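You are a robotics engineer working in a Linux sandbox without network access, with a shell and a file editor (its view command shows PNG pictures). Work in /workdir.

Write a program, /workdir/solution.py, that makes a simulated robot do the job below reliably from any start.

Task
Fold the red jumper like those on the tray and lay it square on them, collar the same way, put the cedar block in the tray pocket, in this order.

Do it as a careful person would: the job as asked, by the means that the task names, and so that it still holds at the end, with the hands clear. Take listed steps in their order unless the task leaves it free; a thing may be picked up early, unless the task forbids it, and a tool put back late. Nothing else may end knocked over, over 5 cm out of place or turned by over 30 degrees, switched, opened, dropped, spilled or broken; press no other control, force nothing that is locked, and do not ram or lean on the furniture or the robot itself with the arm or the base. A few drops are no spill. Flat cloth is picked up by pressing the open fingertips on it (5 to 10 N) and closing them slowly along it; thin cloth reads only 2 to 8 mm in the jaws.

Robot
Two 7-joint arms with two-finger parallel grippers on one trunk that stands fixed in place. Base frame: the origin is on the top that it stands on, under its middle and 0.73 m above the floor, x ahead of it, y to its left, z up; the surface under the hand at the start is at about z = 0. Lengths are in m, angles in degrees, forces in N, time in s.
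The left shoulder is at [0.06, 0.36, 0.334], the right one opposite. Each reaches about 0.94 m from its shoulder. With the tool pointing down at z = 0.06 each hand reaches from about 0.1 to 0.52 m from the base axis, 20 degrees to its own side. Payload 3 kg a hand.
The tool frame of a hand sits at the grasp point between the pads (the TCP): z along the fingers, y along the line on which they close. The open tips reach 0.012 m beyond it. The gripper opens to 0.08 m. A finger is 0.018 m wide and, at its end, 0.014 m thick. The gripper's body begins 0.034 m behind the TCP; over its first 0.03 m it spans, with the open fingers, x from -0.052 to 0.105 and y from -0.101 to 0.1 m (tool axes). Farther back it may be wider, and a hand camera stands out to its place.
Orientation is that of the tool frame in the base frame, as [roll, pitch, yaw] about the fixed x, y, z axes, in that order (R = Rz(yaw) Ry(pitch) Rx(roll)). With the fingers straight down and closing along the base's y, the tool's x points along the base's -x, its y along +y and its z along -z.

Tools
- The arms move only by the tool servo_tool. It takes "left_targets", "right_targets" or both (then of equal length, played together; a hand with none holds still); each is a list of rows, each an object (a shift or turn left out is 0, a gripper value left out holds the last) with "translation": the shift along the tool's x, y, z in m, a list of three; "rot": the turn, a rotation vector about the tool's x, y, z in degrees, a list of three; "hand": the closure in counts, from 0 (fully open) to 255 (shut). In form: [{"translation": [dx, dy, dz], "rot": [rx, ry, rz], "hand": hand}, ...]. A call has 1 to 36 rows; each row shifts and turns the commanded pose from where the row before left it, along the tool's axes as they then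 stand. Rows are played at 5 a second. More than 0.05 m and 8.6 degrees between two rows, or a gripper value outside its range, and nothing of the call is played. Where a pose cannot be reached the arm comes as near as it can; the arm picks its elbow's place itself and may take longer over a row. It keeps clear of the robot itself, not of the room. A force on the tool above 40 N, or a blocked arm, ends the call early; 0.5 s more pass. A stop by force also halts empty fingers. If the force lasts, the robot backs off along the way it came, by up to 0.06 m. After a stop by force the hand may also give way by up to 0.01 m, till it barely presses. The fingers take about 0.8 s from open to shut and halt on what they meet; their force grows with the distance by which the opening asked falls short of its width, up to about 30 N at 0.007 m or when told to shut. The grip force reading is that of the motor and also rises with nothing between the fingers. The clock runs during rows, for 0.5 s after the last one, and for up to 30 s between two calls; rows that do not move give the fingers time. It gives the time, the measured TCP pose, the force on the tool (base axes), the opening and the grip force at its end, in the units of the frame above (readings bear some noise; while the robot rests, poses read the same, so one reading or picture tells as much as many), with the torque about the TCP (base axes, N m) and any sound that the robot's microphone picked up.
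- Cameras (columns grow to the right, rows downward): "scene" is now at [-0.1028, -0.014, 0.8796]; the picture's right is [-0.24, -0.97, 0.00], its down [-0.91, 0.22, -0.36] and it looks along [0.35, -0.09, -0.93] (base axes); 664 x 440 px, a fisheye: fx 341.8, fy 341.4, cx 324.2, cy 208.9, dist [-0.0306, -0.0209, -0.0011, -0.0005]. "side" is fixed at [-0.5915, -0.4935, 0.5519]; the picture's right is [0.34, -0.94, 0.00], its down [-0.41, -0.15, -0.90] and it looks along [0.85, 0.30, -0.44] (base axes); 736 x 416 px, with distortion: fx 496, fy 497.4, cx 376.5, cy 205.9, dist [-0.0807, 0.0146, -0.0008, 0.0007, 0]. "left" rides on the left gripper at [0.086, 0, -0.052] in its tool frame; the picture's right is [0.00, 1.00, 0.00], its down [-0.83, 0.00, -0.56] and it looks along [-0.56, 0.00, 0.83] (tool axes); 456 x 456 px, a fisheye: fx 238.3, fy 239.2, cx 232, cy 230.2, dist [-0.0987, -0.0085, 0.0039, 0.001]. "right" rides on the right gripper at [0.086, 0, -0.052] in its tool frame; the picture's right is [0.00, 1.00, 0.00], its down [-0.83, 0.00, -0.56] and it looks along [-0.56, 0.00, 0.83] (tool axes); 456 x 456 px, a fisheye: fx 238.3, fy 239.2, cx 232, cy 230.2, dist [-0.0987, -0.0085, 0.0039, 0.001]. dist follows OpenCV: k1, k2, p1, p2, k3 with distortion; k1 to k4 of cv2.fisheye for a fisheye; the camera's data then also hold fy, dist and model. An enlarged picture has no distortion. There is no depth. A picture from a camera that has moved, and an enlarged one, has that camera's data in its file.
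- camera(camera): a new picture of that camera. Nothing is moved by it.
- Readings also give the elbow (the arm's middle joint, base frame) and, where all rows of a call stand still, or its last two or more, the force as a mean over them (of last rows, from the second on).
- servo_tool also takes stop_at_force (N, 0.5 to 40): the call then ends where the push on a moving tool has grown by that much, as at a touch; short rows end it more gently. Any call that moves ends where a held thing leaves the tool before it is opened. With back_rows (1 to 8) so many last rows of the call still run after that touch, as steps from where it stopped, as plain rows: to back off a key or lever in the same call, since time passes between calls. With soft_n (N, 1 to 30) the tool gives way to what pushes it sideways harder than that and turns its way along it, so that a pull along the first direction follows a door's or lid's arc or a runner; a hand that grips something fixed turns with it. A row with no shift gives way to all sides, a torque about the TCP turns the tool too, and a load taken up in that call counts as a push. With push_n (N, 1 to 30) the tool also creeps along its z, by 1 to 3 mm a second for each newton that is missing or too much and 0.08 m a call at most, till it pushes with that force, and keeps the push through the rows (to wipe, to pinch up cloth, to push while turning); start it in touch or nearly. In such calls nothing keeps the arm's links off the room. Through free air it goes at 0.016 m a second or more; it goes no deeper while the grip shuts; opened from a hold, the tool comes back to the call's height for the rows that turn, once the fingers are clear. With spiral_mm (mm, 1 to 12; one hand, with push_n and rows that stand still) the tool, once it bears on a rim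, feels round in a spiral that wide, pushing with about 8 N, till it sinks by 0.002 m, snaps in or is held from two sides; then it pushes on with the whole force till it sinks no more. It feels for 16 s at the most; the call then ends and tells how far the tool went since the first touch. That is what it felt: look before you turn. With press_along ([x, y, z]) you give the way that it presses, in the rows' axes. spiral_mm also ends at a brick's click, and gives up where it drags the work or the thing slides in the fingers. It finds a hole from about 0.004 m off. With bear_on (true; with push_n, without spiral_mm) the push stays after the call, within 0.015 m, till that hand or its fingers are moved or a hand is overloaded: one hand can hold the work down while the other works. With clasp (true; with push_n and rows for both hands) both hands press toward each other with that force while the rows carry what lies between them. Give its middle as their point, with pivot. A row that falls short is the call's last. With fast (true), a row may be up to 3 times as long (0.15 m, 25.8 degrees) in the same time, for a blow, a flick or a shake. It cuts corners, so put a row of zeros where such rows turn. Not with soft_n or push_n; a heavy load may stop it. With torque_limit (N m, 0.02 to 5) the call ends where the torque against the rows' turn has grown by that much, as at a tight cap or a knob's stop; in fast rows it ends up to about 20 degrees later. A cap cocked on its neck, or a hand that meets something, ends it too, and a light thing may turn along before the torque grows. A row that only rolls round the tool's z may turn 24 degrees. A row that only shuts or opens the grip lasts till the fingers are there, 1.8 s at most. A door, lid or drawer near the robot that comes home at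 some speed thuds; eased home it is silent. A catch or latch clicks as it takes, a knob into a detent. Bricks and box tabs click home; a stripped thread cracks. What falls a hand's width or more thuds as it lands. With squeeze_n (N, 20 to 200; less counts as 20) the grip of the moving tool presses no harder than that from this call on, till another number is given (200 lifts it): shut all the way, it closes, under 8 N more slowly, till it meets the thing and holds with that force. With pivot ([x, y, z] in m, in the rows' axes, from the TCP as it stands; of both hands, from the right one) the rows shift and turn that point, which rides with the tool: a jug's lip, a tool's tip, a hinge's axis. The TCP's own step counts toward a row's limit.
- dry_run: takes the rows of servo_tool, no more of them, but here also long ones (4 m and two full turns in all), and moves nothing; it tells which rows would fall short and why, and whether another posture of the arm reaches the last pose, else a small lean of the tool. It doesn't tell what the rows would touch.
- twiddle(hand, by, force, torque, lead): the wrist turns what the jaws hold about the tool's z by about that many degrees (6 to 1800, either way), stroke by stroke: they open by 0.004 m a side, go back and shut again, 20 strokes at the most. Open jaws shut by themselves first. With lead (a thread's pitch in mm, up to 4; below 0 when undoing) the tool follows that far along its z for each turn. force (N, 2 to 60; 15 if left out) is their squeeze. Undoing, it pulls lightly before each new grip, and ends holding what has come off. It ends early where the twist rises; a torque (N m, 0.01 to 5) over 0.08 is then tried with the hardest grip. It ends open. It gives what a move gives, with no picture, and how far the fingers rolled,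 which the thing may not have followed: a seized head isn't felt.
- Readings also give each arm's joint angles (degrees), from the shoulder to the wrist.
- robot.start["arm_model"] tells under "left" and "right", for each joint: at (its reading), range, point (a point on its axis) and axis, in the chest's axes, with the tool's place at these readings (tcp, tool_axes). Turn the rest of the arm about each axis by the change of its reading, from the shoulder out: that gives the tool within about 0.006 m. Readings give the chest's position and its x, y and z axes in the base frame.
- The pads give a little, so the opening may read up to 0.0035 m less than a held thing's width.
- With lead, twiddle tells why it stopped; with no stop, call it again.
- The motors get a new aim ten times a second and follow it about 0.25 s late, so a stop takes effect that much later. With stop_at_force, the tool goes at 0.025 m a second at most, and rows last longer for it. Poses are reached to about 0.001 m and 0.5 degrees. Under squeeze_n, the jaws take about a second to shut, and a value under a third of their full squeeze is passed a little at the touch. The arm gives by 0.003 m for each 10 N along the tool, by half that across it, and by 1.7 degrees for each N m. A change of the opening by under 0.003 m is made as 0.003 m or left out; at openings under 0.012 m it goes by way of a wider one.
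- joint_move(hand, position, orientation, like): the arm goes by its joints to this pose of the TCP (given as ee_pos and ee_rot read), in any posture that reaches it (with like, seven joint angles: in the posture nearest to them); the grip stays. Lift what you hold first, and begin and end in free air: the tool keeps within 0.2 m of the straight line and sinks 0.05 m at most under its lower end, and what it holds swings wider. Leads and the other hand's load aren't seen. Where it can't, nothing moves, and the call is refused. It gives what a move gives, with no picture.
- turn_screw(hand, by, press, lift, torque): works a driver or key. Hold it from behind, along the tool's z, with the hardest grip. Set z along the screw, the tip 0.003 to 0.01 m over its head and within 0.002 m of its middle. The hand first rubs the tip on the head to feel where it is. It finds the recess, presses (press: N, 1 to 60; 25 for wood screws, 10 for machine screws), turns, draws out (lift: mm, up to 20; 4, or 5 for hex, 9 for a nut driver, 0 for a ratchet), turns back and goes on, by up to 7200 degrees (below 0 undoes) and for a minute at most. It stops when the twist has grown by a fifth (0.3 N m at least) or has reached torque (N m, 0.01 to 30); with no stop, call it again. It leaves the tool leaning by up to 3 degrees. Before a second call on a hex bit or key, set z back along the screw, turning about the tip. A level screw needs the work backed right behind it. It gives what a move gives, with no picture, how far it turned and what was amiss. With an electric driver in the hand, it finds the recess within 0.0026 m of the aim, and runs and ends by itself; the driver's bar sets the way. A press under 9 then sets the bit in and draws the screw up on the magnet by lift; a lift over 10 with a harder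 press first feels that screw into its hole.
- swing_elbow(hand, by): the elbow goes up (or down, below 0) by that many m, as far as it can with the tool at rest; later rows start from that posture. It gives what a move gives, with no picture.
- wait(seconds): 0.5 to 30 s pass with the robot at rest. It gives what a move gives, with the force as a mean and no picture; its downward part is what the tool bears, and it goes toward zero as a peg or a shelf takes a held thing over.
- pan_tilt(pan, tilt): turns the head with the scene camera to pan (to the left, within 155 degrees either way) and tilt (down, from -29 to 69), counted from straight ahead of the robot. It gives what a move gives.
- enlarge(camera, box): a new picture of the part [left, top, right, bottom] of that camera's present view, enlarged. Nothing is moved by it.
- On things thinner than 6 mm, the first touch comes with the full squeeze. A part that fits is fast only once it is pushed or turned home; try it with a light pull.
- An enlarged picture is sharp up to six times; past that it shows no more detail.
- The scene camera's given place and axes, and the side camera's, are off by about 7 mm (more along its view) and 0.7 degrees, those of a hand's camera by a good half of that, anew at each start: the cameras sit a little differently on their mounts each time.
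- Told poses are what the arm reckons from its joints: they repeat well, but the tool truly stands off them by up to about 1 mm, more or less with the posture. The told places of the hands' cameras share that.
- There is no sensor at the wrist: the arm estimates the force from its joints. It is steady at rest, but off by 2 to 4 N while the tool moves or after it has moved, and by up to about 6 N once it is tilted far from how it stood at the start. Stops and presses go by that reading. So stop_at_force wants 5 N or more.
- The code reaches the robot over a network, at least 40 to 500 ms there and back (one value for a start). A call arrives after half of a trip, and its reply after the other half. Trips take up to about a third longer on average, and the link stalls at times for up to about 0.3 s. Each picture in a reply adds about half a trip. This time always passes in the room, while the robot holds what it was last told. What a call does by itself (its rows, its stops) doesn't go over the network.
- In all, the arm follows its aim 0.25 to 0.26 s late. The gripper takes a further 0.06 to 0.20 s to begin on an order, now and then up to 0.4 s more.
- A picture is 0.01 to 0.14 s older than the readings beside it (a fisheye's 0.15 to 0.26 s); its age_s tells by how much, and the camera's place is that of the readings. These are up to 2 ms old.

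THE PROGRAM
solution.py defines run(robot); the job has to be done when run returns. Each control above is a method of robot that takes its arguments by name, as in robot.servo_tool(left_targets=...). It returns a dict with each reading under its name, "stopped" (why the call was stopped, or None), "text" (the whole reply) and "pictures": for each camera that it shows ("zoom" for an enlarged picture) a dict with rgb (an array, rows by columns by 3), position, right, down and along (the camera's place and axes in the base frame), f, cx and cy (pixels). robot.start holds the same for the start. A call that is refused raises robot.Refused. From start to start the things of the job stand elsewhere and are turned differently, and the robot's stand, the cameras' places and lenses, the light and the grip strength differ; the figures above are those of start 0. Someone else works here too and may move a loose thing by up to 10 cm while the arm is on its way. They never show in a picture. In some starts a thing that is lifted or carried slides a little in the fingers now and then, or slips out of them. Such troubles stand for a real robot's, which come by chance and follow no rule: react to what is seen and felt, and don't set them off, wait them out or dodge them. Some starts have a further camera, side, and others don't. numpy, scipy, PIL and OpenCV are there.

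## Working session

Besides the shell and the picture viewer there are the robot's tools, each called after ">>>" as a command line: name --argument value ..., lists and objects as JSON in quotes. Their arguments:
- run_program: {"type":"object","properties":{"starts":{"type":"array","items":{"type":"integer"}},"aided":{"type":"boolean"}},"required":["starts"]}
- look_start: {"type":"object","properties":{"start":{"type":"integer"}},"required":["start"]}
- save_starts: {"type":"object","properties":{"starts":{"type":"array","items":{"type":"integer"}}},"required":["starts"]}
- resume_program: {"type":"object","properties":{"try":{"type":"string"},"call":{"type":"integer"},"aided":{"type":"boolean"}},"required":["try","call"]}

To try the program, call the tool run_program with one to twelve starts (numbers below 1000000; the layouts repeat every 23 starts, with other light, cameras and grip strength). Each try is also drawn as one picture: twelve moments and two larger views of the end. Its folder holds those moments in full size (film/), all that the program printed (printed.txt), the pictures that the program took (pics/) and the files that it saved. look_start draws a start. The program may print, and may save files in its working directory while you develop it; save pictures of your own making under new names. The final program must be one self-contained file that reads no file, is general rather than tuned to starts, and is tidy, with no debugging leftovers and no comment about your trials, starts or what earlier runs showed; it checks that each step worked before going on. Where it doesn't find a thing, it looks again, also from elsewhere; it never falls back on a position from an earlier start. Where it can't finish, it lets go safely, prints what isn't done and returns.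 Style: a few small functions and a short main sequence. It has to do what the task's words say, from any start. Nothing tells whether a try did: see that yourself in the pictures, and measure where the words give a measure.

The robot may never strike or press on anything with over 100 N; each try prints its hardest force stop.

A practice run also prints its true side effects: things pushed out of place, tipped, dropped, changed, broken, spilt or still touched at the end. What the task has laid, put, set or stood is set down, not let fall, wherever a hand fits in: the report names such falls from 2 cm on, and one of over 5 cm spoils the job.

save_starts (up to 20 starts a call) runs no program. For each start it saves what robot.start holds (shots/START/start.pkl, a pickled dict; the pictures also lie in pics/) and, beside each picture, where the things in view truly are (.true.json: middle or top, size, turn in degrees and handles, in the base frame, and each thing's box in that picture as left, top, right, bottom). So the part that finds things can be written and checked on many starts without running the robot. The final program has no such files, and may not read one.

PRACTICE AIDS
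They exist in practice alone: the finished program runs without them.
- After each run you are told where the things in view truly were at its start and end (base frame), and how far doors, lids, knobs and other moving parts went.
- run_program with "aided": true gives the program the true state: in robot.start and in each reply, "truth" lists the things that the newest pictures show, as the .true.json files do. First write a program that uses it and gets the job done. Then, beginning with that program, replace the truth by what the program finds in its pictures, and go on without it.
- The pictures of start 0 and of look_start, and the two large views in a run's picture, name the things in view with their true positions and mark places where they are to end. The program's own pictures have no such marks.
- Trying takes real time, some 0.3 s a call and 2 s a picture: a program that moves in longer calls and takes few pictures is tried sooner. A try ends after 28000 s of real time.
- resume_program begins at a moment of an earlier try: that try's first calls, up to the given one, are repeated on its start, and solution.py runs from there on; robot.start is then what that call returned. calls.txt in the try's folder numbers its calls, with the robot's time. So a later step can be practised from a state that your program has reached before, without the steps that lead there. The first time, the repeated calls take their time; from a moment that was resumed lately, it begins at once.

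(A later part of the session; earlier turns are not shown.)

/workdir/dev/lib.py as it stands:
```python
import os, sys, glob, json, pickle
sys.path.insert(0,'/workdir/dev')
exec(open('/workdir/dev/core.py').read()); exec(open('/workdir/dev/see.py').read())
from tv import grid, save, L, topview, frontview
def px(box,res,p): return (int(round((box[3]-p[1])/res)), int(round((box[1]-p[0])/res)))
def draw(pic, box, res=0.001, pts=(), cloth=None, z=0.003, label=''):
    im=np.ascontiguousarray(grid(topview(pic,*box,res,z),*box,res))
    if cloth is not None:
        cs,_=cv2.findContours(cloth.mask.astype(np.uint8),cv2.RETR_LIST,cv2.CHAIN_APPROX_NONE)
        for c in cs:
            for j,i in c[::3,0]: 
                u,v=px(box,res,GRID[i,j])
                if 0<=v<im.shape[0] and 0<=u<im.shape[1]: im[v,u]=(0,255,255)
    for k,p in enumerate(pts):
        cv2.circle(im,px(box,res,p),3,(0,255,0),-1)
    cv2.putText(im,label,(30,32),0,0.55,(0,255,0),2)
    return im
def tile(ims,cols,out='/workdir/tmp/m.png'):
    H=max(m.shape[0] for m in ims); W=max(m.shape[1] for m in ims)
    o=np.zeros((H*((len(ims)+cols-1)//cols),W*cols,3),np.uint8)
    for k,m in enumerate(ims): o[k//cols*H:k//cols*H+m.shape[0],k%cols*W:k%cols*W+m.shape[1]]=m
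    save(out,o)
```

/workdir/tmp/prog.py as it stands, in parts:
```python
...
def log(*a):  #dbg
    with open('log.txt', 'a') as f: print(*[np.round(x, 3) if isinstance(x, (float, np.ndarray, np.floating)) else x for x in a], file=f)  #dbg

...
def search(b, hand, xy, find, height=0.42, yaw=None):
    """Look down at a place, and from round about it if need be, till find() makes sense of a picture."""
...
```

View /workdir/tmp/m.png

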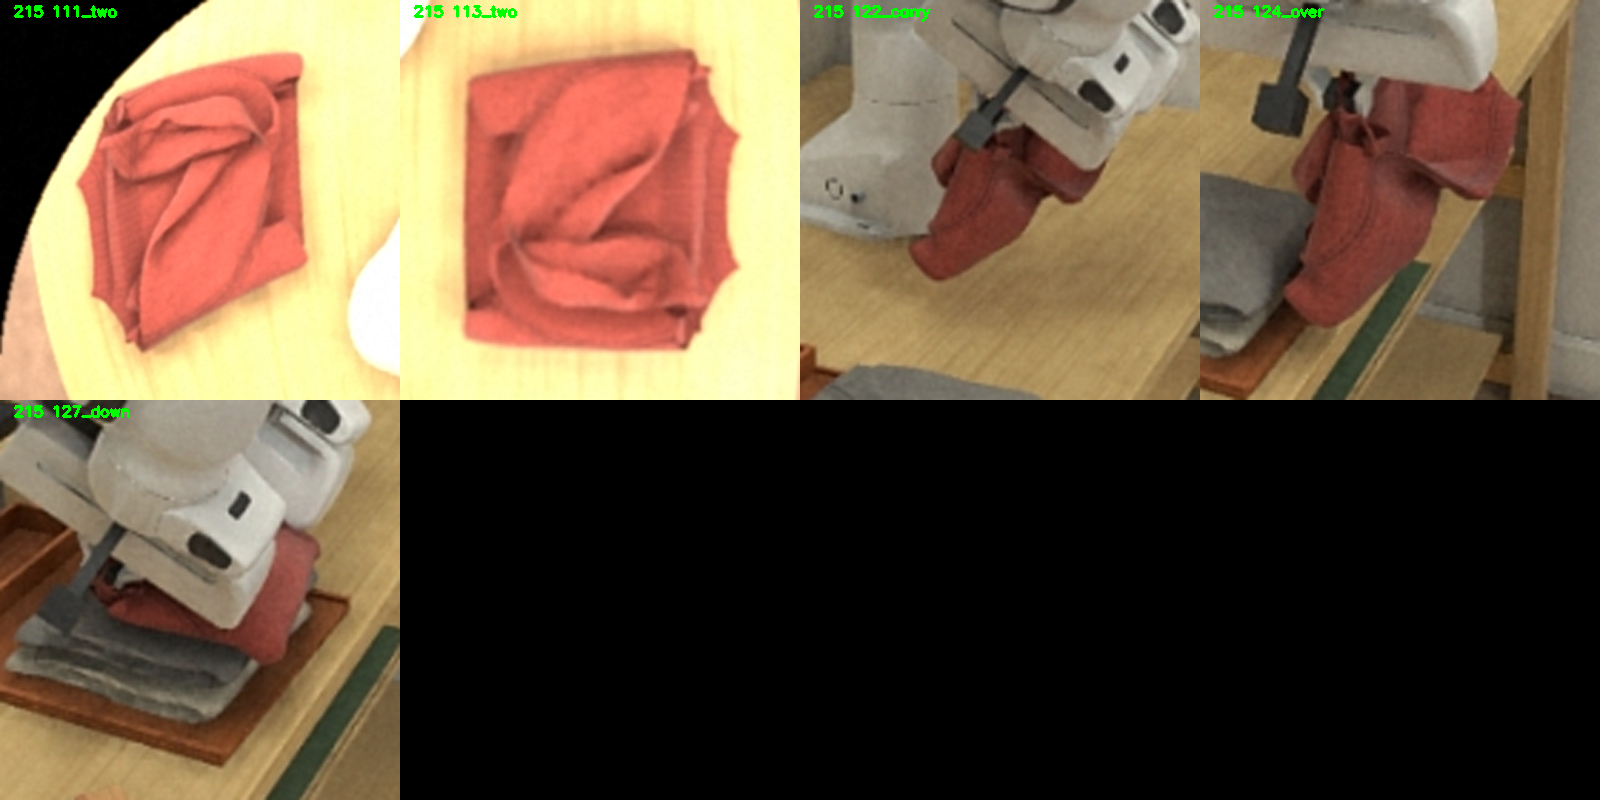

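```bash
cd /workdir; cat > dev/w1.py <<'EOF'
import sys,glob,re
for run in sys.argv[1:]:
    for d in sorted(glob.glob(f'runs/{run}_start*')):
        try: L=open(d+'/log.txt').read().split('\n')
        except: continue
        for i,l in enumerate(L):
            if l.startswith('tips'):
                def ws(lines): return [ (x.split()[0], re.search(r' w ([\d.]+)',x).group(1), re.search(r'\[([^\]]*)\]',x).group(1).split()[-1]) for x in lines if x.startswith('    near') or x.startswith('    far')]
                before=ws(L[i-12:i])[-2:]; after=ws(L[i:i+30])[:6]
                fin=[x for x in L[i:] if x.startswith('FINAL')]
                pk=[x for x in L[:i] if x.startswith('package')][-1]
                print(d[5:], int(d.split('start')[1])%23, [b[1:] for b in before], [a[1] for a in after], pk[8:], '|', re.sub(r'truth.*','',fin[-1])[-50:] if fin else '')
EOF
python3 dev/w1.py 032 033 034 035
```

```text
032_start100 8 [('0.0069', '0.02'), ('0.0071', '0.022')] ['0.0067', '0.0069', '0.0067', '0.0065', '0.0067', '0.0065'] 0.172 [-0.104  0.102] 0.206 ends [-0.102  0.096] [-0.102  0.104] v [0.002 0.174] height 0.047 | 
032_start20 20 [('0.0085', '0.021'), ('0.0085', '0.021')] ['0.0081', '0.0081', '0.0078', '0.0074', '0.0078', '0.0074'] 0.177 [-0.106  0.09 ] 0.196 ends [-0.107  0.089] [-0.105  0.087] v [-0.     0.177] height 0.057 | 188] off [-0.007  0.004  0.009  0.001] fill 0.967 
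032_start23 0 [('0.0101', '0.022'), ('0.0078', '0.021')] ['0.0086', '0.0077', '0.0085', '0.0074', '0.0086', '0.0074'] 0.17 [-0.109  0.103] 0.213 ends [-0.108  0.098] [-0.112  0.107] v [0.001 0.174] height 0.05 | 184] off [-0.008  0.02   0.011  0.006] fill 0.964 
032_start29 6 [('0.0102', '0.02'), ('0.0081', '0.02')] ['0.0098', '0.0076', '0.009', '0.0073', '0.009', '0.0074'] 0.171 [-0.094  0.11 ] 0.205 ends [-0.094  0.112] [-0.092  0.108] v [-0.001  0.172] height 0.045 | 179] off [-0.013  0.008 -0.001 -0.014] fill 0.981 
032_start33 10 [('0.0073', '0.021'), ('0.0042', '0.023')] ['0.0069', '0.0042', '0.0342', '0.0342', '0.0069', '0.037'] 0.168 [-0.098  0.112] 0.21 ends [-0.098  0.106] [-0.094  0.116] v [-0.    0.17] height 0.053 | 
032_start39 16 [('0.0084', '0.02'), ('0.0078', '0.022')] ['0.008', '0.0076', '0.008', '0.0074', '0.0072', '0.0072'] 0.174 [-0.105  0.101] 0.207 ends [-0.106  0.098] [-0.104  0.102] v [0.001 0.175] height 0.051 | 184] off [-0.011  0.008  0.005 -0.011] fill 0.985 
032_start42 19 [('0.0084', '0.019'), ('0.0079', '0.019')] ['0.0079', '0.0072', '0.0079', '0.0072', '0.0078', '0.0071'] 0.175 [-0.105  0.109] 0.214 ends [-0.107  0.111] [-0.105  0.108] v [0.    0.176] height 0.047 | 18 ] off [-0.013  0.017 -0.014 -0.011] fill 0.838 
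032_start61 15 [('0.0085', '0.021'), ('0.01', '0.022')] ['0.0079', '0.0091', '0.0079', '0.0091', '0.0073', '0.0089'] 0.176 [-0.09   0.087] 0.176 ends [-0.097  0.085] [-0.084  0.085] v [-0.007  0.177] height 0.052 | 18 ] off [-0.006 -0.005  0.003 -0.02 ] fill 0.918 
032_start67 21 [('0.0096', '0.02'), ('0.0091', '0.022')] ['0.0094', '0.0086', '0.0088', '0.0083', '0.0088', '0.0083'] 0.165 [-0.094  0.097] 0.19 ends [-0.092  0.091] [-0.088  0.096] v [-0.     0.167] height 0.054 | .183] off [-0.005  0.01   0.016 -0.016] fill 0.87 
032_start81 12 [('0.0102', '0.02'), ('0.0085', '0.02')] ['0.0099', '0.0082', '0.0099', '0.0095', '0.0078', '0.0095'] 0.17 [-0.107  0.108] 0.215 ends [-0.106  0.106] [-0.112  0.11 ] v [0.    0.172] height 0.05 | 179] off [-0.015  0.016  0.011  0.007] fill 0.918 
032_start82 13 [('0.0119', '0.02'), ('0.0101', '0.02')] ['0.0112', '0.0094', '0.0108', '0.009', '0.0108', '0.0086'] 0.172 [-0.103  0.101] 0.204 ends [-0.108  0.1  ] [-0.101  0.102] v [-0.003  0.173] height 0.055 | 186] off [-0.006  0.015  0.007 -0.003] fill 0.997 
033_start140 2 [('0.0091', '0.02'), ('0.0083', '0.02')] ['0.0086', '0.0075', '0.0086', '0.0086', '0.0073', '0.0086'] 0.172 [-0.106  0.106] 0.212 ends [-0.105  0.107] [-0.105  0.105] v [0.    0.174] height 0.055 | 014  0.011] fill 0.946 neck 0.129 shoulders 0.035 
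033_start142 4 [('0.0073', '0.023'), ('0.0062', '0.021')] ['0.0073', '0.006', '0.0361', '0.0361', '0.0361', '0.0361'] 0.17 [-0.102  0.097] 0.199 ends [-0.105  0.092] [-0.097  0.101] v [0.001 0.175] height 0.053 | 
033_start146 8 [('0.0089', '0.02'), ('0.0101', '0.022')] ['0.0082', '0.0096', '0.0082', '0.0079', '0.0096', '0.0082'] 0.182 [-0.109  0.101] 0.21 ends [-0.105  0.097] [-0.109  0.102] v [0.001 0.183] height 0.047 | 02   0.007] fill 0.921 neck 0.051 shoulders 0.023 
033_start150 12 [('0.0098', '0.022'), ('0.0091', '0.023')] ['0.0088', '0.0086', '0.0088', '0.0086', '0.009', '0.0086'] 0.177 [-0.105  0.103] 0.208 ends [-0.104  0.1  ] [-0.103  0.104] v [-0.     0.176] height 0.055 | .028  0.015] fill 0.97 neck 0.074 shoulders 0.044 
033_start153 15 [('0.0114', '0.021'), ('0.0091', '0.022')] ['0.011', '0.0091', '0.0106', '0.0091', '0.0106', '0.0091'] 0.175 [-0.098  0.099] 0.198 ends [-0.096  0.1  ] [-0.098  0.097] v [0.001 0.177] height 0.053 | 026  0.02 ] fill 0.966 neck 0.107 shoulders 0.035 
033_start157 19 [('0.009', '0.02'), ('0.0096', '0.023')] ['0.0083', '0.0093', '0.0083', '0.0093', '0.0083', '0.0093'] 0.18 [-0.09   0.108] 0.198 ends [-0.096  0.11 ] [-0.086  0.104] v [-0.    0.18] height 0.052 | 007 -0.   ] fill 0.922 neck 0.077 shoulders 0.026 
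033_start158 20 [('0.0076', '0.023'), ('0.008', '0.023')] ['0.0076', '0.008', '0.0071', '0.0076', '0.0071', '0.0074'] 0.174 [-0.097  0.099] 0.196 ends [-0.095  0.097] [-0.093  0.099] v [-0.001  0.178] height 0.051 | .009 -0.019] fill 0.97 neck 0.066 shoulders 0.031 
033_start167 6 [('0.012', '0.021'), ('0.0101', '0.022')] ['0.0109', '0.0095', '0.0109', '0.0095', '0.0109', '0.0098'] 0.182 [-0.092  0.101] 0.192 ends [-0.099  0.103] [-0.088  0.097] v [-0.002  0.182] height 0.052 | 025  0.021] fill 0.971 neck 0.051 shoulders 0.023 
033_start178 17 [('0.0095', '0.021'), ('0.0101', '0.025')] ['0.0094', '0.01', '0.04', '0.04', '0.009', '0.0091'] 0.176 [-0.097  0.105] 0.202 ends [-0.094  0.1  ] [-0.094  0.103] v [-0.001  0.175] height 0.053 | 
034_start184 0 [('0.0093', '0.023'), ('0.0093', '0.023')] ['0.0087', '0.009', '0.0081', '0.0087', '0.0081', '0.0087'] 0.168 [-0.103  0.097] 0.201 ends [-0.104  0.096] [-0.098  0.098] v [-0.001  0.173] height 0.054 | 013  0.006] fill 0.965 neck 0.082 shoulders 0.043 
034_start185 1 [('0.0084', '0.022'), ('0.0078', '0.021')] ['0.0081', '0.0075', '0.0075', '0.007', '0.0075', '0.007'] 0.17 [-0.099  0.098] 0.197 ends [-0.099  0.095] [-0.096  0.102] v [-0.003  0.173] height 0.052 | 002 -0.018] fill 0.927 neck 0.115 shoulders 0.041 
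034_start186 2 [('0.0099', '0.021'), ('0.0108', '0.022')] ['0.0097', '0.0099', '0.0094', '0.0099', '0.0097', '0.0099'] 0.178 [-0.095  0.102] 0.197 ends [-0.098  0.102] [-0.089  0.103] v [-0.001  0.178] height 0.051 | .006 -0.007] fill 0.994 neck 0.093 shoulders 0.03 
034_start187 3 [('0.0095', '0.02'), ('0.0085', '0.02')] ['0.009', '0.0081', '0.0089', '0.0079', '0.0089', '0.0079'] 0.18 [-0.095  0.103] 0.198 ends [-0.09   0.104] [-0.096  0.1  ] v [-0.001  0.182] height 0.053 | 007  0.007] fill 0.957 neck 0.047 shoulders 0.028 
034_start188 4 [('0.0064', '0.024'), ('0.0081', '0.021')] ['0.0064', '0.0081', '0.0061', '0.0078', '0.0061', '0.0075'] 0.169 [-0.093  0.094] 0.188 ends [-0.091  0.093] [-0.091  0.094] v [-0.001  0.171] height 0.055 | 002 -0.007] fill 0.957 neck 0.045 shoulders 0.024 
034_start189 5 [('0.007', '0.025'), ('0.0078', '0.021')] ['0.0067', '0.0074', '0.0059', '0.0067', '0.0059', '0.0059'] 0.168 [-0.104  0.093] 0.197 ends [-0.104  0.092] [-0.104  0.094] v [-0.004  0.171] height 0.049 | 002 -0.   ] fill 0.922 neck 0.076 shoulders 0.026 
034_start191 7 [('0.0126', '0.024'), ('0.0074', '0.022')] ['0.0118', '0.0067', '0.0107', '0.0067', '0.0107', '0.0067'] 0.169 [-0.086  0.096] 0.182 ends [-0.084  0.094] [-0.084  0.097] v [-0.002  0.172] height 0.054 | 001 -0.006] fill 0.951 neck 0.047 shoulders 0.028 
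034_start193 9 [('0.0078', '0.022'), ('0.0086', '0.022')] ['0.0073', '0.0082', '0.007', '0.0078', '0.007', '0.0078'] 0.173 [-0.092  0.092] 0.184 ends [-0.094  0.092] [-0.086  0.092] v [0.    0.175] height 0.052 | 004 -0.014] fill 0.942 neck 0.038 shoulders 0.023 
034_start197 13 [('0.0093', '0.023'), ('0.0087', '0.021')] ['0.0086', '0.0082', '0.0082', '0.0076', '0.0082', '0.0074'] 0.166 [-0.101  0.098] 0.199 ends [-0.098  0.091] [-0.105  0.104] v [-0.001  0.17 ] height 0.053 | .007  0.002] fill 0.922 neck 0.04 shoulders 0.026 
034_start200 16 [('0.0086', '0.022'), ('0.0103', '0.02')] ['0.0081', '0.0092', '0.0076', '0.0089', '0.0076', '0.0086'] 0.166 [-0.098  0.096] 0.194 ends [-0.098  0.096] [-0.096  0.094] v [-0.002  0.169] height 0.057 | .005  0.004] fill 0.887 neck 0.04 shoulders 0.026 
034_start201 17 [('0.009', '0.022'), ('0.0092', '0.021')] ['0.0084', '0.009', '0.0084', '0.009', '0.0084', '0.009'] 0.173 [-0.099  0.111] 0.21 ends [-0.101  0.109] [-0.097  0.109] v [-0.002  0.174] height 0.053 | 02   0.005] fill 0.973 neck 0.054 shoulders 0.027 
035_start209 2 [('0.011', '0.021'), ('0.0092', '0.021')] ['0.0099', '0.0088', '0.0099', '0.0086', '0.0099', '0.0086'] [0.003 0.179] [-0.092  0.1  ] 0.192 length 0.175 | .01   0.003] fill 0.959 neck 0.03 shoulders 0.023 
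035_start215 8 [('0.0084', '0.022'), ('0.0073', '0.02')] ['0.0076', '0.0046', '0.0073', '0.0046', '0.0073', '0.0046'] [-0.003  0.177] [-0.106  0.099] 0.205 length 0.182 | .018 -0.01 ] fill 0.84 neck 0.056 shoulders 0.171 
035_start217 10 [('0.0085', '0.021'), ('0.0099', '0.02')] ['0.0078', '0.0082', '0.0075', '0.0078', '0.0075', '0.0078'] [-0.004  0.167] [-0.101  0.096] 0.198 length 0.177 | 006 -0.001] fill 0.938 neck 0.045 shoulders 0.029 
035_start219 12 [('0.0098', '0.022'), ('0.0081', '0.021')] ['0.0092', '0.0078', '0.0092', '0.0078', '0.0092', '0.0078'] [-0.001  0.181] [-0.091  0.101] 0.192 length 0.185 | .007 0.011] fill 0.935 neck 0.048 shoulders 0.025 
035_start221 14 [('0.007', '0.024'), ('0.0092', '0.021')] ['0.0066', '0.0087', '0.0065', '0.0083', '0.0065', '0.0083'] [-0.006  0.167] [-0.098  0.106] 0.204 length 0.172 | 
035_start222 15 [('0.0091', '0.023'), ('0.0112', '0.022')] ['0.0088', '0.0105', '0.0088', '0.0101', '0.0088', '0.0101'] [0.008 0.187] [-0.095  0.099] 0.194 length 0.185 | .012  0.012] fill 0.971 neck 0.076 shoulders 0.02 
035_start225 18 [('0.0074', '0.022'), ('0.0101', '0.019')] ['0.007', '0.009', '0.0066', '0.0086', '0.0066', '0.0086'] [-0.008  0.171] [-0.096  0.101] 0.197 length 0.183 | 008 -0.003] fill 0.914 neck 0.058 shoulders 0.021 
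035_start226 19 [('0.009', '0.02'), ('0.0109', '0.022')] ['0.0082', '0.0101', '0.0082', '0.0101', '0.0082', '0.0101'] [0.006 0.185] [-0.094  0.102] 0.197 length 0.185 | 01   0.007] fill 0.956 neck 0.066 shoulders 0.024 
035_start228 21 [('0.0105', '0.023'), ('0.0084', '0.021')] ['0.0099', '0.0078', '0.009', '0.0069', '0.0093', '0.0069'] [0.002 0.17 ] [-0.1   0.09] 0.189 length 0.172 | 
035_start229 22 [('0.0084', '0.024'), ('0.0062', '0.024')] ['0.0084', '0.0057', '0.0077', '0.0055', '0.0075', '0.0055'] [0.    0.172] [-0.09   0.092] 0.182 length 0.172 | 007  0.001] fill 0.936 neck 0.046 shoulders 0.024 
```

```bash
cd /workdir; python3 dev/raw.py 035 carry,over 260 6
```

```text
19
```

View /workdir/tmp/m.png

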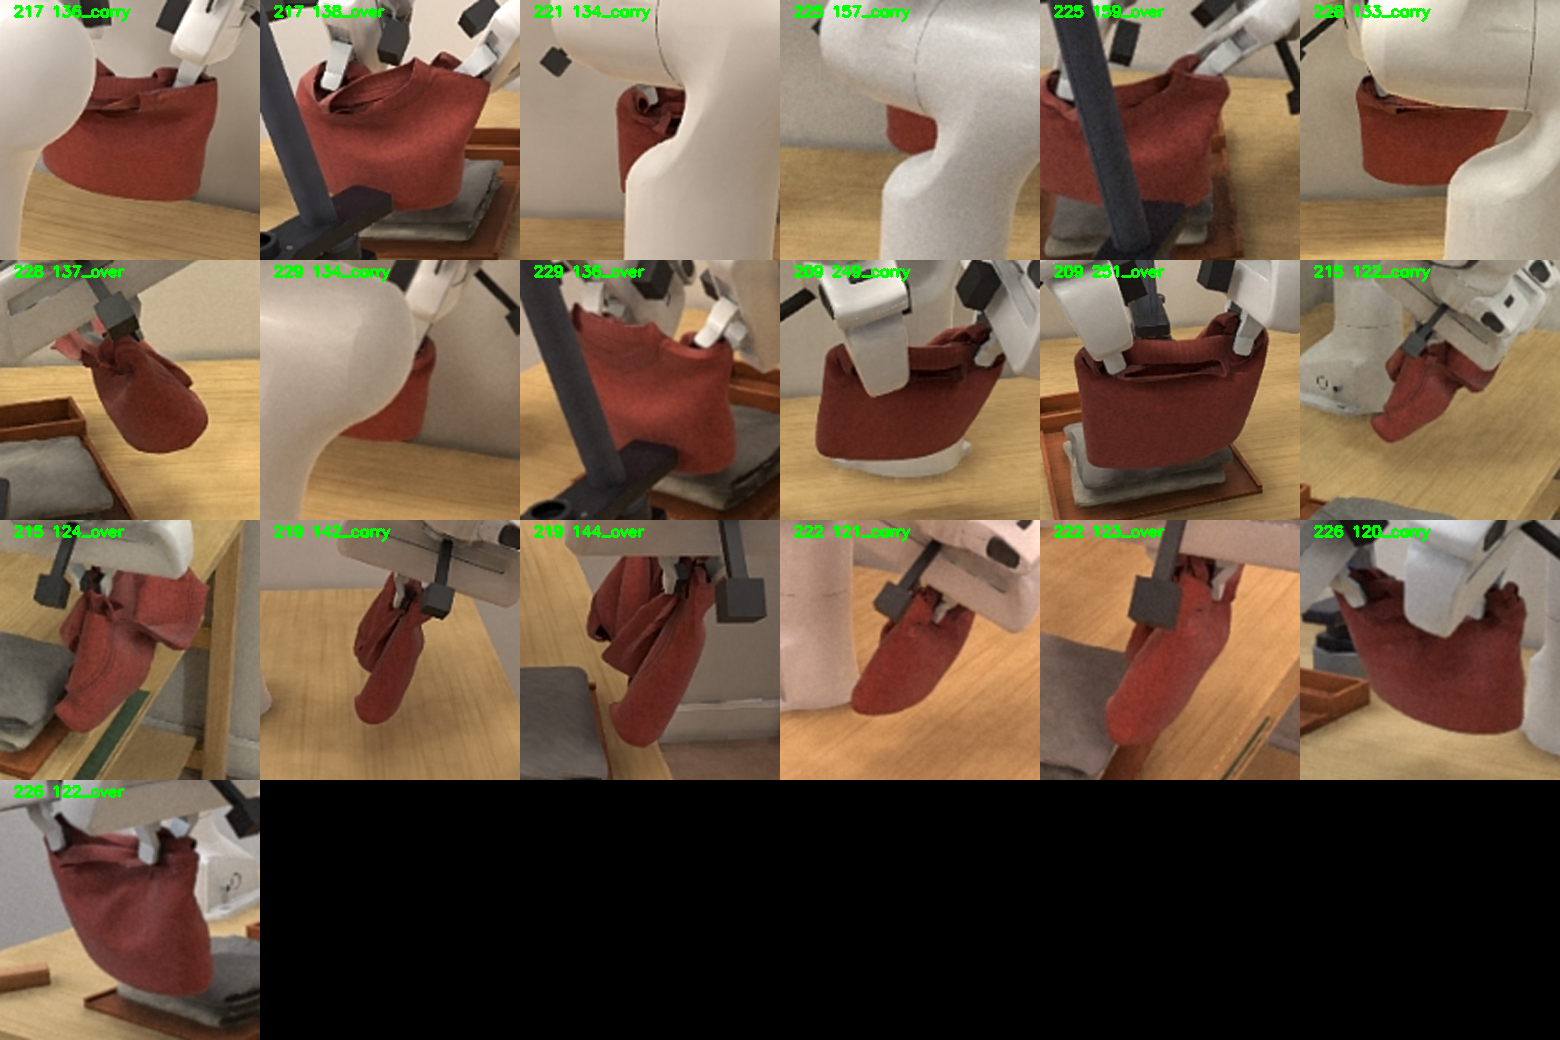

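```bash
cd /workdir; M=1.2 python3 dev/raw.py 035 carry,over,down,finalzoom 520 3 215; grep -n -A60 "^package" runs/035_start215/log.txt | grep -E "^[0-9]+.    T|tips"; grep -n -A60 "^package" runs/035_start222/log.txt | grep -E "^[0-9]+.    T|tips"
```

```text
5
257-tips [ 0.062  0.138 -0.062  0.139] aside 0.0 half 0.066
261-    T [[0.256, 0.284, 0.193], [0.261, 0.122, 0.212], [0.262, 0.258, 0.22], [0.243, 0.121, 0.186]] [0.323, 0.234, 0.122] 0.17 0.223
265-    T [[0.439, -0.028, 0.194], [0.434, -0.189, 0.215], [0.43, -0.053, 0.222], [0.43, -0.191, 0.179]] [0.517, -0.079, 0.128] 0.16 0.227
271-    T [[0.274, -0.032, 0.09], [0.275, -0.192, 0.103], [0.274, -0.056, 0.11], [0.273, -0.194, 0.066]] [0.34, -0.059, 0.097] 0.19 0.115
285-    T [[0.233, -0.032, 0.073], [0.209, -0.193, 0.071], [0.213, -0.053, 0.06], [0.276, -0.193, 0.059]] [0.263, -0.061, 0.098] 0.24 0.101
254-tips [ 0.061  0.14  -0.057  0.14 ] aside 0.002 half 0.063
258-    T [[0.312, 0.312, 0.22], [0.296, 0.182, 0.215], [0.299, 0.311, 0.219], [0.297, 0.218, 0.206]] [0.316, 0.267, 0.182] 0.11 0.228
262-    T [[0.447, 0.03, 0.224], [0.461, -0.097, 0.214], [0.436, 0.026, 0.219], [0.46, -0.063, 0.204]] [0.474, -0.009, 0.191] 0.09 0.229
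266-    T [[0.291, -0.002, 0.115], [0.305, -0.132, 0.107], [0.28, -0.006, 0.111], [0.303, -0.097, 0.098]] [0.315, -0.042, 0.09] 0.16 0.122
282-    T [[0.222, -0.018, 0.062], [0.25, -0.139, 0.063], [0.232, -0.015, 0.058], [0.269, -0.102, 0.067]] [0.264, -0.054, 0.085] 0.23 0.104
```

View /workdir/tmp/m.png

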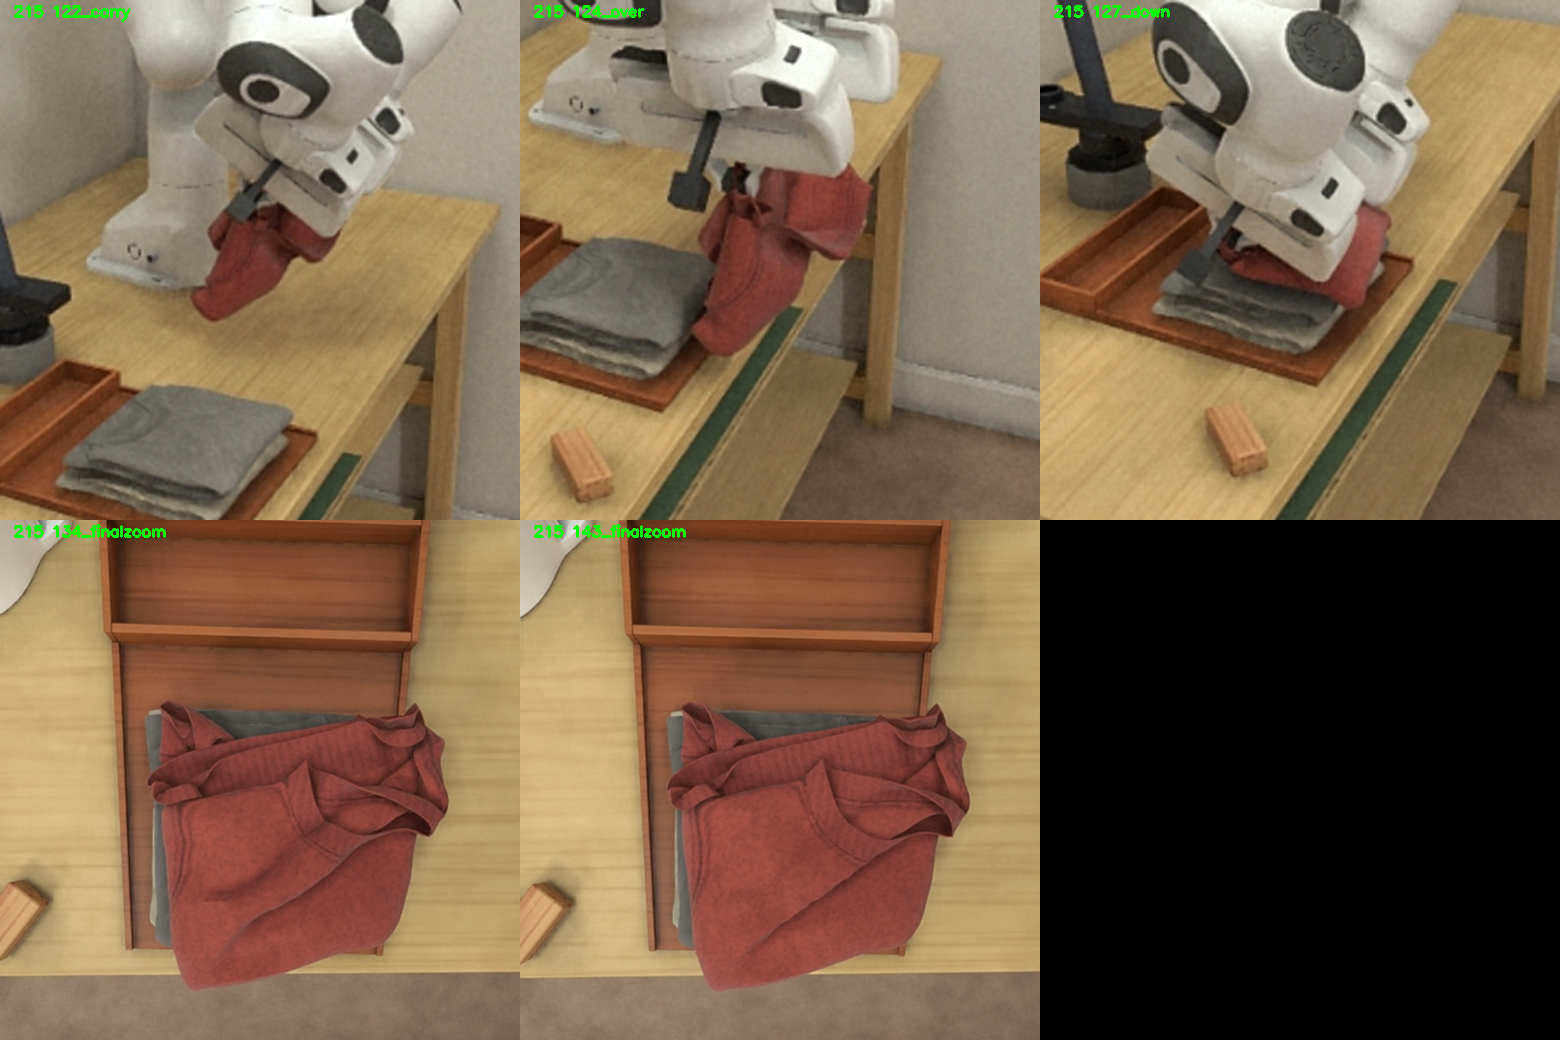

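```bash
cd /workdir; cat > dev/w2.py <<'EOF'
import sys,glob,re
B=(2,3,6,8,12,15,17,19)
for fam in 'AB':
  for run in sys.argv[1:]:
    for d in sorted(glob.glob(f'runs/{run}_start*')):
        s=int(d.split('start')[1])
        if (s%23 in B)!=(fam=='B'): continue
        try: L=open(d+'/log.txt').read().split('\n')
        except: continue
        out=[]
        for l in L:
            l=re.sub(r'\s+',' ',l)
            if l.startswith('cuff ['): out.append('\n      cuff '+l.split('beyond')[1])
            if l.startswith('taut'): out.append(l)
            if l.startswith('hang yaw'): out.append('\n      '+l)
            if l.startswith('Tlay'): out.append('| '+l[4:])
            if l.startswith('hem '): out.append('\n           => '+l[4:].split('caps')[0])
        print(fam, d[5:], s%23, ' '.join(out).replace('\n      cuff',' cuff'))
EOF
python3 dev/w2.py 034 035 | cut -c1-230
```

```text
A 034_start184 0 
      hang yaw 92.0 neck off -21.114 length 0.76 held 1  cuff  -0.022 102.919 taut 0.38 |  [0.502 0.386] turn 3.601 lengths [0.225 0.215] hem 0.262 neck [-0.012 0.138] 0.002 cuff 1 
           => [0.542 0.398] turn 3.913 lengths [0.176 0.169] hem 0.274 neck [-0.02 0.184] 
A 034_start185 1 
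      hang yaw -60.0 neck off -36.315 length 0.758 held 1  cuff  -0.083 92.26 taut 0.379 |  [0.489 0.383] turn -0.957 lengths [0.206 0.202] hem 0.252 neck [0.01 0.141] 0.002 cuff 1 
           => [0.518 0.392] turn -1.754 lengths [0.174 0.176] hem 0.255 neck [-0.003 0.177] 
A 034_start188 4 
      hang yaw 92.0 neck off -9.718 length 0.753 held 1  cuff  -0.003 108.19 taut 0.379 |  [0.491 0.389] turn 3.235 lengths [0.215 0.21 ] hem 0.253 neck [-0.009 0.136] 0.002 cuff 1 
           => [0.524 0.398] turn 3.865 lengths [0.174 0.167] hem 0.257 neck [-0.014 0.175] 
A 034_start189 5 
      hang yaw 92.0 neck off -29.994 length 0.757 held 1  cuff  -0.005 102.096 taut 0.379 |  [0.469 0.38 ] turn 2.793 lengths [0.211 0.205] hem 0.251 neck [-0.006 0.134] 0.002 cuff 1 
           => [0.503 0.384] turn -0.869 lengths [0.172 0.165] hem 0.269 neck [-0.018 0.174] 
A 034_start191 7 
      hang yaw 92.0 neck off -40.461 length 0.754 held 1  cuff  0.004 101.326 taut 0.378 |  [0.494 0.392] turn 2.029 lengths [0.212 0.206] hem 0.256 neck [-0.01 0.143] 0.002 cuff 1 
           => [0.528 0.399] turn 2.06 lengths [0.178 0.168] hem 0.252 neck [-0.015 0.183] 
A 034_start193 9 
      hang yaw 92.0 neck off -33.687 length 0.759 held 1  cuff  -0.015 104.333 taut 0.379 |  [0.493 0.389] turn 1.0 lengths [0.214 0.21 ] hem 0.257 neck [0.003 0.141] 0.002 cuff 1 
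           => [0.526 0.402] turn -0.0 lengths [0.178 0.174] hem 0.256 neck [-0.013 0.18 ] 
A 034_start197 13 
      hang yaw 92.0 neck off -28.824 length 0.756 held 1  cuff  0.006 101.336 taut 0.378 |  [0.494 0.385] turn 4.367 lengths [0.216 0.209] hem 0.247 neck [-0.013 0.133] 0.002 cuff 1 
           => [0.532 0.387] turn 3.363 lengths [0.172 0.165] hem 0.269 neck [-0.016 0.178] 
A 034_start200 16 
      hang yaw 92.0 neck off -30.543 length 0.759 held 1  cuff  -0.01 103.358 taut 0.378 |  [0.496 0.396] turn 2.903 lengths [0.215 0.211] hem 0.255 neck [-0.005 0.136] 0.002 cuff 1 
           => [0.532 0.403] turn 1.904 lengths [0.172 0.167] hem 0.256 neck [-0.014 0.178] 
A 035_start217 10 
      hang yaw -60.0 neck off 8.239 length 0.76 held 1  cuff  -0.081 93.156 taut 0.38 |  [0.488 0.387] turn 0.0 lengths [0.208 0.204] hem 0.254 neck [0.003 0.147] 0.002 cuff 1 
           => [0.51 0.394] turn 0.0 lengths [0.178 0.177] hem 0.249 neck [-0.003 0.176] 
A 035_start218 11 
      hang yaw 92.0 neck off -4.145 length 0.753 held 1  cuff  -0.004 105.099 taut 0.378 |  [0.491 0.393] turn 2.713 lengths [0.223 0.218] hem 0.254 neck [-0.024 0.132] 0.002 cuff 1 
           => [0.514 0.397] turn -0.0 lengths [0.16 0.156] hem 0.279 neck [-0.033 0.164] 
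A 035_start221 14 
      hang yaw 92.0 neck off -21.281 length 0.758 held 1  cuff  -0.016 101.564 taut 0.379 |  [0.475 0.384] turn 3.738 lengths [0.21 0.205] hem 0.252 neck [-0.005 0.138] 0.002 cuff 1 
           => [0.507 0.389] turn 4.378 lengths [0.175 0.168] hem 0.255 neck [-0.006 0.176] 
A 035_start225 18 
      hang yaw -60.0 neck off 71.876 length 0.757 held 1  cuff  -0.049 89.098 taut 0.379 |  [0.499 0.381] turn -0.957 lengths [0.206 0.203] hem 0.255 neck [0.002 0.15 ] 0.002 cuff 1 
           => [0.52 0.382] turn 0.0 lengths [0.182 0.184] hem 0.257 neck [0.004 0.18 ] 
A 035_start227 20 
      hang yaw 92.0 neck off -30.351 length 0.758 held 1  cuff  -0.001 96.398 taut 0.379 |  [0.498 0.397] turn 3.665 lengths [0.233 0.224] hem 0.259 neck [-0.024 0.118] 0.003 cuff 1 
           => [0.513 0.401] turn 3.046 lengths [0.145 0.137] hem 0.258 neck [-0.028 0.142] 
A 035_start228 21 
      hang yaw 92.0 neck off -35.896 length 0.762 held 1  cuff  0.004 105.075 taut 0.379 |  [0.508 0.394] turn 3.398 lengths [0.212 0.207] hem 0.252 neck [-0.012 0.136] 0.002 cuff 1 
           => [0.542 0.403] turn 3.487 lengths [0.176 0.168] hem 0.258 neck [-0.018 0.176] 
A 035_start229 22 
      hang yaw 92.0 neck off -24.904 length 0.759 held 1  cuff  -0.013 106.646 taut 0.379 |  [0.493 0.387] turn 3.487 lengths [0.215 0.21 ] hem 0.255 neck [-0.013 0.137] 0.002 cuff 1 
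           => [0.529 0.392] turn 3.986 lengths [0.177 0.168] hem 0.252 neck [-0.017 0.181] 
B 034_start186 2 
      hang yaw -120.0 neck off 15.658 length 0.769 held 1  cuff  -0.046 93.96 taut 0.379 |  [0.251 0.275] turn -1.567 lengths [0.16 0.181] hem 0.185 neck [0.006 0.161] 0.002 cuff 1 
      hang yaw -80.0 neck off -68.106 length 0.767 held 1  cuff  -0.061 84.623 taut 0.379 |  [0.269 0.282] turn -2.616 lengths [0.206 0.201] hem 0.254 neck [-0.003 0.148] 0.002 cuff 1 
           => [0.241 0.285] turn -2.675 lengths [0.183 0.181] hem 0.256 neck [-0.004 0.182] 
B 034_start187 3 
      hang yaw -120.0 neck off 37.034 length 0.758 held 1  cuff  -0.047 92.082 taut 0.379 |  [0.245 0.29 ] turn -2.62 lengths [0.215 0.213] hem 0.259 neck [-0.009 0.142] 0.002 cuff 1 
           => [0.209 0.286] turn -0.95 lengths [0.186 0.176] hem 0.256 neck [-0.008 0.183] 
B 034_start192 8 
      hang yaw -120.0 neck off -20.109 length 0.765 held 1  cuff  -0.07 86.29 taut 0.379 |  [0.225 0.191] turn -0.971 lengths [0.202 0.202] hem 0.256 neck [0.008 0.147] 0.002 cuff 1
B 034_start201 17 
      hang yaw -120.0 neck off -57.894 length 0.76 held 1  cuff  -0.057 88.014 taut 0.38 |  [0.279 0.262] turn -0.97 lengths [0.194 0.192] hem 0.262 neck [0.006 0.15 ] 0.002 cuff 1 
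           => [0.254 0.263] turn -0.0 lengths [0.176 0.182] hem 0.25 neck [0.002 0.18 ] 
B 035_start209 2 
      hang yaw -120.0 neck off 45.86 length 0.641 held 1  cuff  0.137 92.229 
      hang yaw -120.0 neck off -99.025 length 0.659 held 0  cuff  0.042 108.435 
      hang yaw -120.0 neck off 153.648 length 0.601 held 1  cuff  0.229 97.233 
      hang yaw -120.0 neck off -151.482 length 0.773 held 0  cuff  -0.021 89.325 
      hang yaw -120.0 neck off 73.78 length 0.774 held 1  cuff  -0.063 92.069 taut 0.379 |  [0.23 0.29] turn -1.747 lengths [0.202 0.198] hem 0.252 neck [0.002 0.146] 0.006 cuff 1 
      hang yaw -80.0 neck off -156.718 length 0.769 held 1  cuff  -0.044 102.146 
      hang yaw -80.0 neck off 37.786 length 0.748 held 0  cuff  -0.067 95.138 taut 0.377 |  [0.237 0.287] turn -2.702 lengths [0.206 0.204] hem 0.25 neck [-0.007 0.142] 0.002 cuff 0 
           => [0.204 0.283] turn -1.903 lengths [0.178 0.172] hem 0.256 neck [-0.003 0.178] 
B 035_start215 8 
      hang yaw -120.0 neck off -28.982 length 0.764 held 1  cuff  -0.056 89.208 taut 0.379 |  [0.205 0.194] turn -0.97 lengths [0.21 0.208] hem 0.258 neck [0.004 0.146] 0.002 cuff 1 
           => [0.172 0.195] turn 1.793 lengths [0.186 0.178] hem 0.256 neck [-0.006 0.183] 
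B 035_start219 12 
      hang yaw -120.0 neck off 11.589 length 0.758 held 1  cuff  -0.039 95.143 taut 0.38 |  [0.218 0.216] turn -6.707 lengths [0.165 0.188] hem 0.224 neck [0.038 0.17 ] 0.002 cuff 1 
      hang yaw -80.0 neck off -28.869 length 0.762 held 1  cuff  -0.063 89.287 taut 0.379 |  [0.252 0.237] turn -1.749 lengths [0.204 0.202] hem 0.251 neck [-0.001 0.146] 0.002 cuff 1 
           => [0.222 0.237] turn -1.73 lengths [0.186 0.185] hem 0.26 neck [0.001 0.183] 
B 035_start222 15 
      hang yaw -120.0 neck off -108.759 length 0.759 held 1  cuff  -0.082 90.345 taut 0.379 |  [0.243 0.267] turn -0.97 lengths [0.208 0.208] hem 0.256 neck [-0.001 0.15 ] 0.002 cuff 1 
           => [0.206 0.263] turn 0.0 lengths [0.186 0.184] hem 0.255 neck [0.001 0.193] 
B 035_start226 19 
      hang yaw -120.0 neck off -53.981 length 0.757 held 1  cuff  -0.067 79.93 taut 0.379 |  [0.23 0.267] turn -1.683 lengths [0.206 0.202] hem 0.253 neck [-0.002 0.152] 0.002 cuff 1 
           => [0.197 0.272] turn -0.969 lengths [0.188 0.182] hem 0.242 neck [-0.008 0.192] 
```

```bash
cd /workdir; cat dev/t11.py; ls runs/035_start229 | head -80; cat runs/035_start229/printed.txt | head -30
```

```text
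# t11.py RUNS: rectified final pictures with the true pile outline (green), +-15 mm (yellow), true corners (blue)
import os,glob,re,pickle,sys
os.chdir('/workdir/tmp'); exec(open('/workdir/tmp/prog.py').read())
ims=[]; S=0.0006
for run in sys.argv[1].split(','):
 for d in sorted(glob.glob(f'/workdir/runs/{run}_*')):
  ps=sorted(glob.glob(d+'/*_final.pkl'))
  if not ps: continue
  L=[l for l in open(d+'/log.txt') if l.startswith('table')][-1]; n=[float(x) for x in re.findall(r'-?\d+\.?\d*',L)]
  f=Frame(n[2:4],n[4:6]); pic=pickle.load(open(ps[-1],'rb')); g=None
  for p in sorted(glob.glob(d+'/*_tray*.pkl')):
      g=pickle.load(open(p,'rb'))['all'].get('folded grey jumper') or g
  U,V=np.meshgrid(np.arange(0.125,-0.125,-S),np.arange(0.125,-0.125,-S))
  P=np.dstack([f.origin+U[...,None]*f.side+V[...,None]*f.along,np.full(U.shape,PILE_TOP+0.016)])
  px=project(pic,P).astype(np.float32); im=cv2.remap(pic['rgb'],px[...,0],px[...,1],cv2.INTER_CUBIC)[...,::-1].copy()
  to=lambda xy: tuple(((0.125-f.of(xy))/S).round().astype(int).tolist())
  if g:
      a=toward(g['yaw']+90); G=Frame(g['centre'][:2],a*np.sign(a@f.along))
      for m,c in ((0,(0,255,0)),(0.015,(0,255,255))):
          cv2.polylines(im,[np.array([to(G.at(u*(0.092+m),v*(0.0915+m))) for u,v in ((1,1),(1,-1),(-1,-1),(-1,1))])],True,c,1)
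      t=pic['truth']
      for c in t['corners']: cv2.circle(im,to(c[:2]),3,(255,0,0),-1)
      print(d[14:],'pile est err',G.of(f.origin).round(3),round(wrap(heading(f.along)-heading(G.along)),1),'red centre',G.of(t['centre'][:2]).round(3),'size',np.round(t.get('size',0),3),'yaw',round(wrap(4*(t.get('yaw',0)-g['yaw']))/4,1),'neck',G.of(t['neck'][:2]).round(3),t['neck'][2].round(3),'top',t['top_z'],'corners',G.of(t['corners'][:,:2]).round(3).tolist())
  cv2.putText(im,d[14:].replace('start',''),(3,12),0,0.45,(0,255,0),1); ims.append(im)
while len(ims)%4: ims.append(ims[0]*0)
cv2.imwrite('m.png',np.vstack([np.hstack(ims[i:i+4]) for i in range(0,len(ims),4)]))
print({k:v for k,v in t.items()}); print(g)
005_side.pkl
011_tray.pkl
013_blockview.pkl
019_block.pkl
033_scene.pkl
035_where.pkl
037_heap.pkl
039_heap.pkl
045_hangscene.pkl
049_trail.pkl
057_T.pkl
064_Tlay.pkl
065_Tzoom.pkl
075_open.pkl
083_hem.pkl
087_cuffview.pkl
095_peel.pkl
101_cuffview.pkl
109_peel.pkl
116_tray2.pkl
118_tray2.pkl
121_two.pkl
123_two.pkl
134_carry.pkl
136_over.pkl
138_down.pkl
144_final.pkl
145_finalzoom.pkl
146_end.pkl
154_final.pkl
155_finalzoom.pkl
156_end.pkl
159_blockview.pkl
163_block.pkl
177_blockview.pkl
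calls.txt
film
film.png
log.txt
pics
printed.txt
solution.py
```

```bash
cd /workdir; python3 dev/raw.py 035 trail,T,Tlay 330 6 218 227 229 217 225 228
```

```text
3
```

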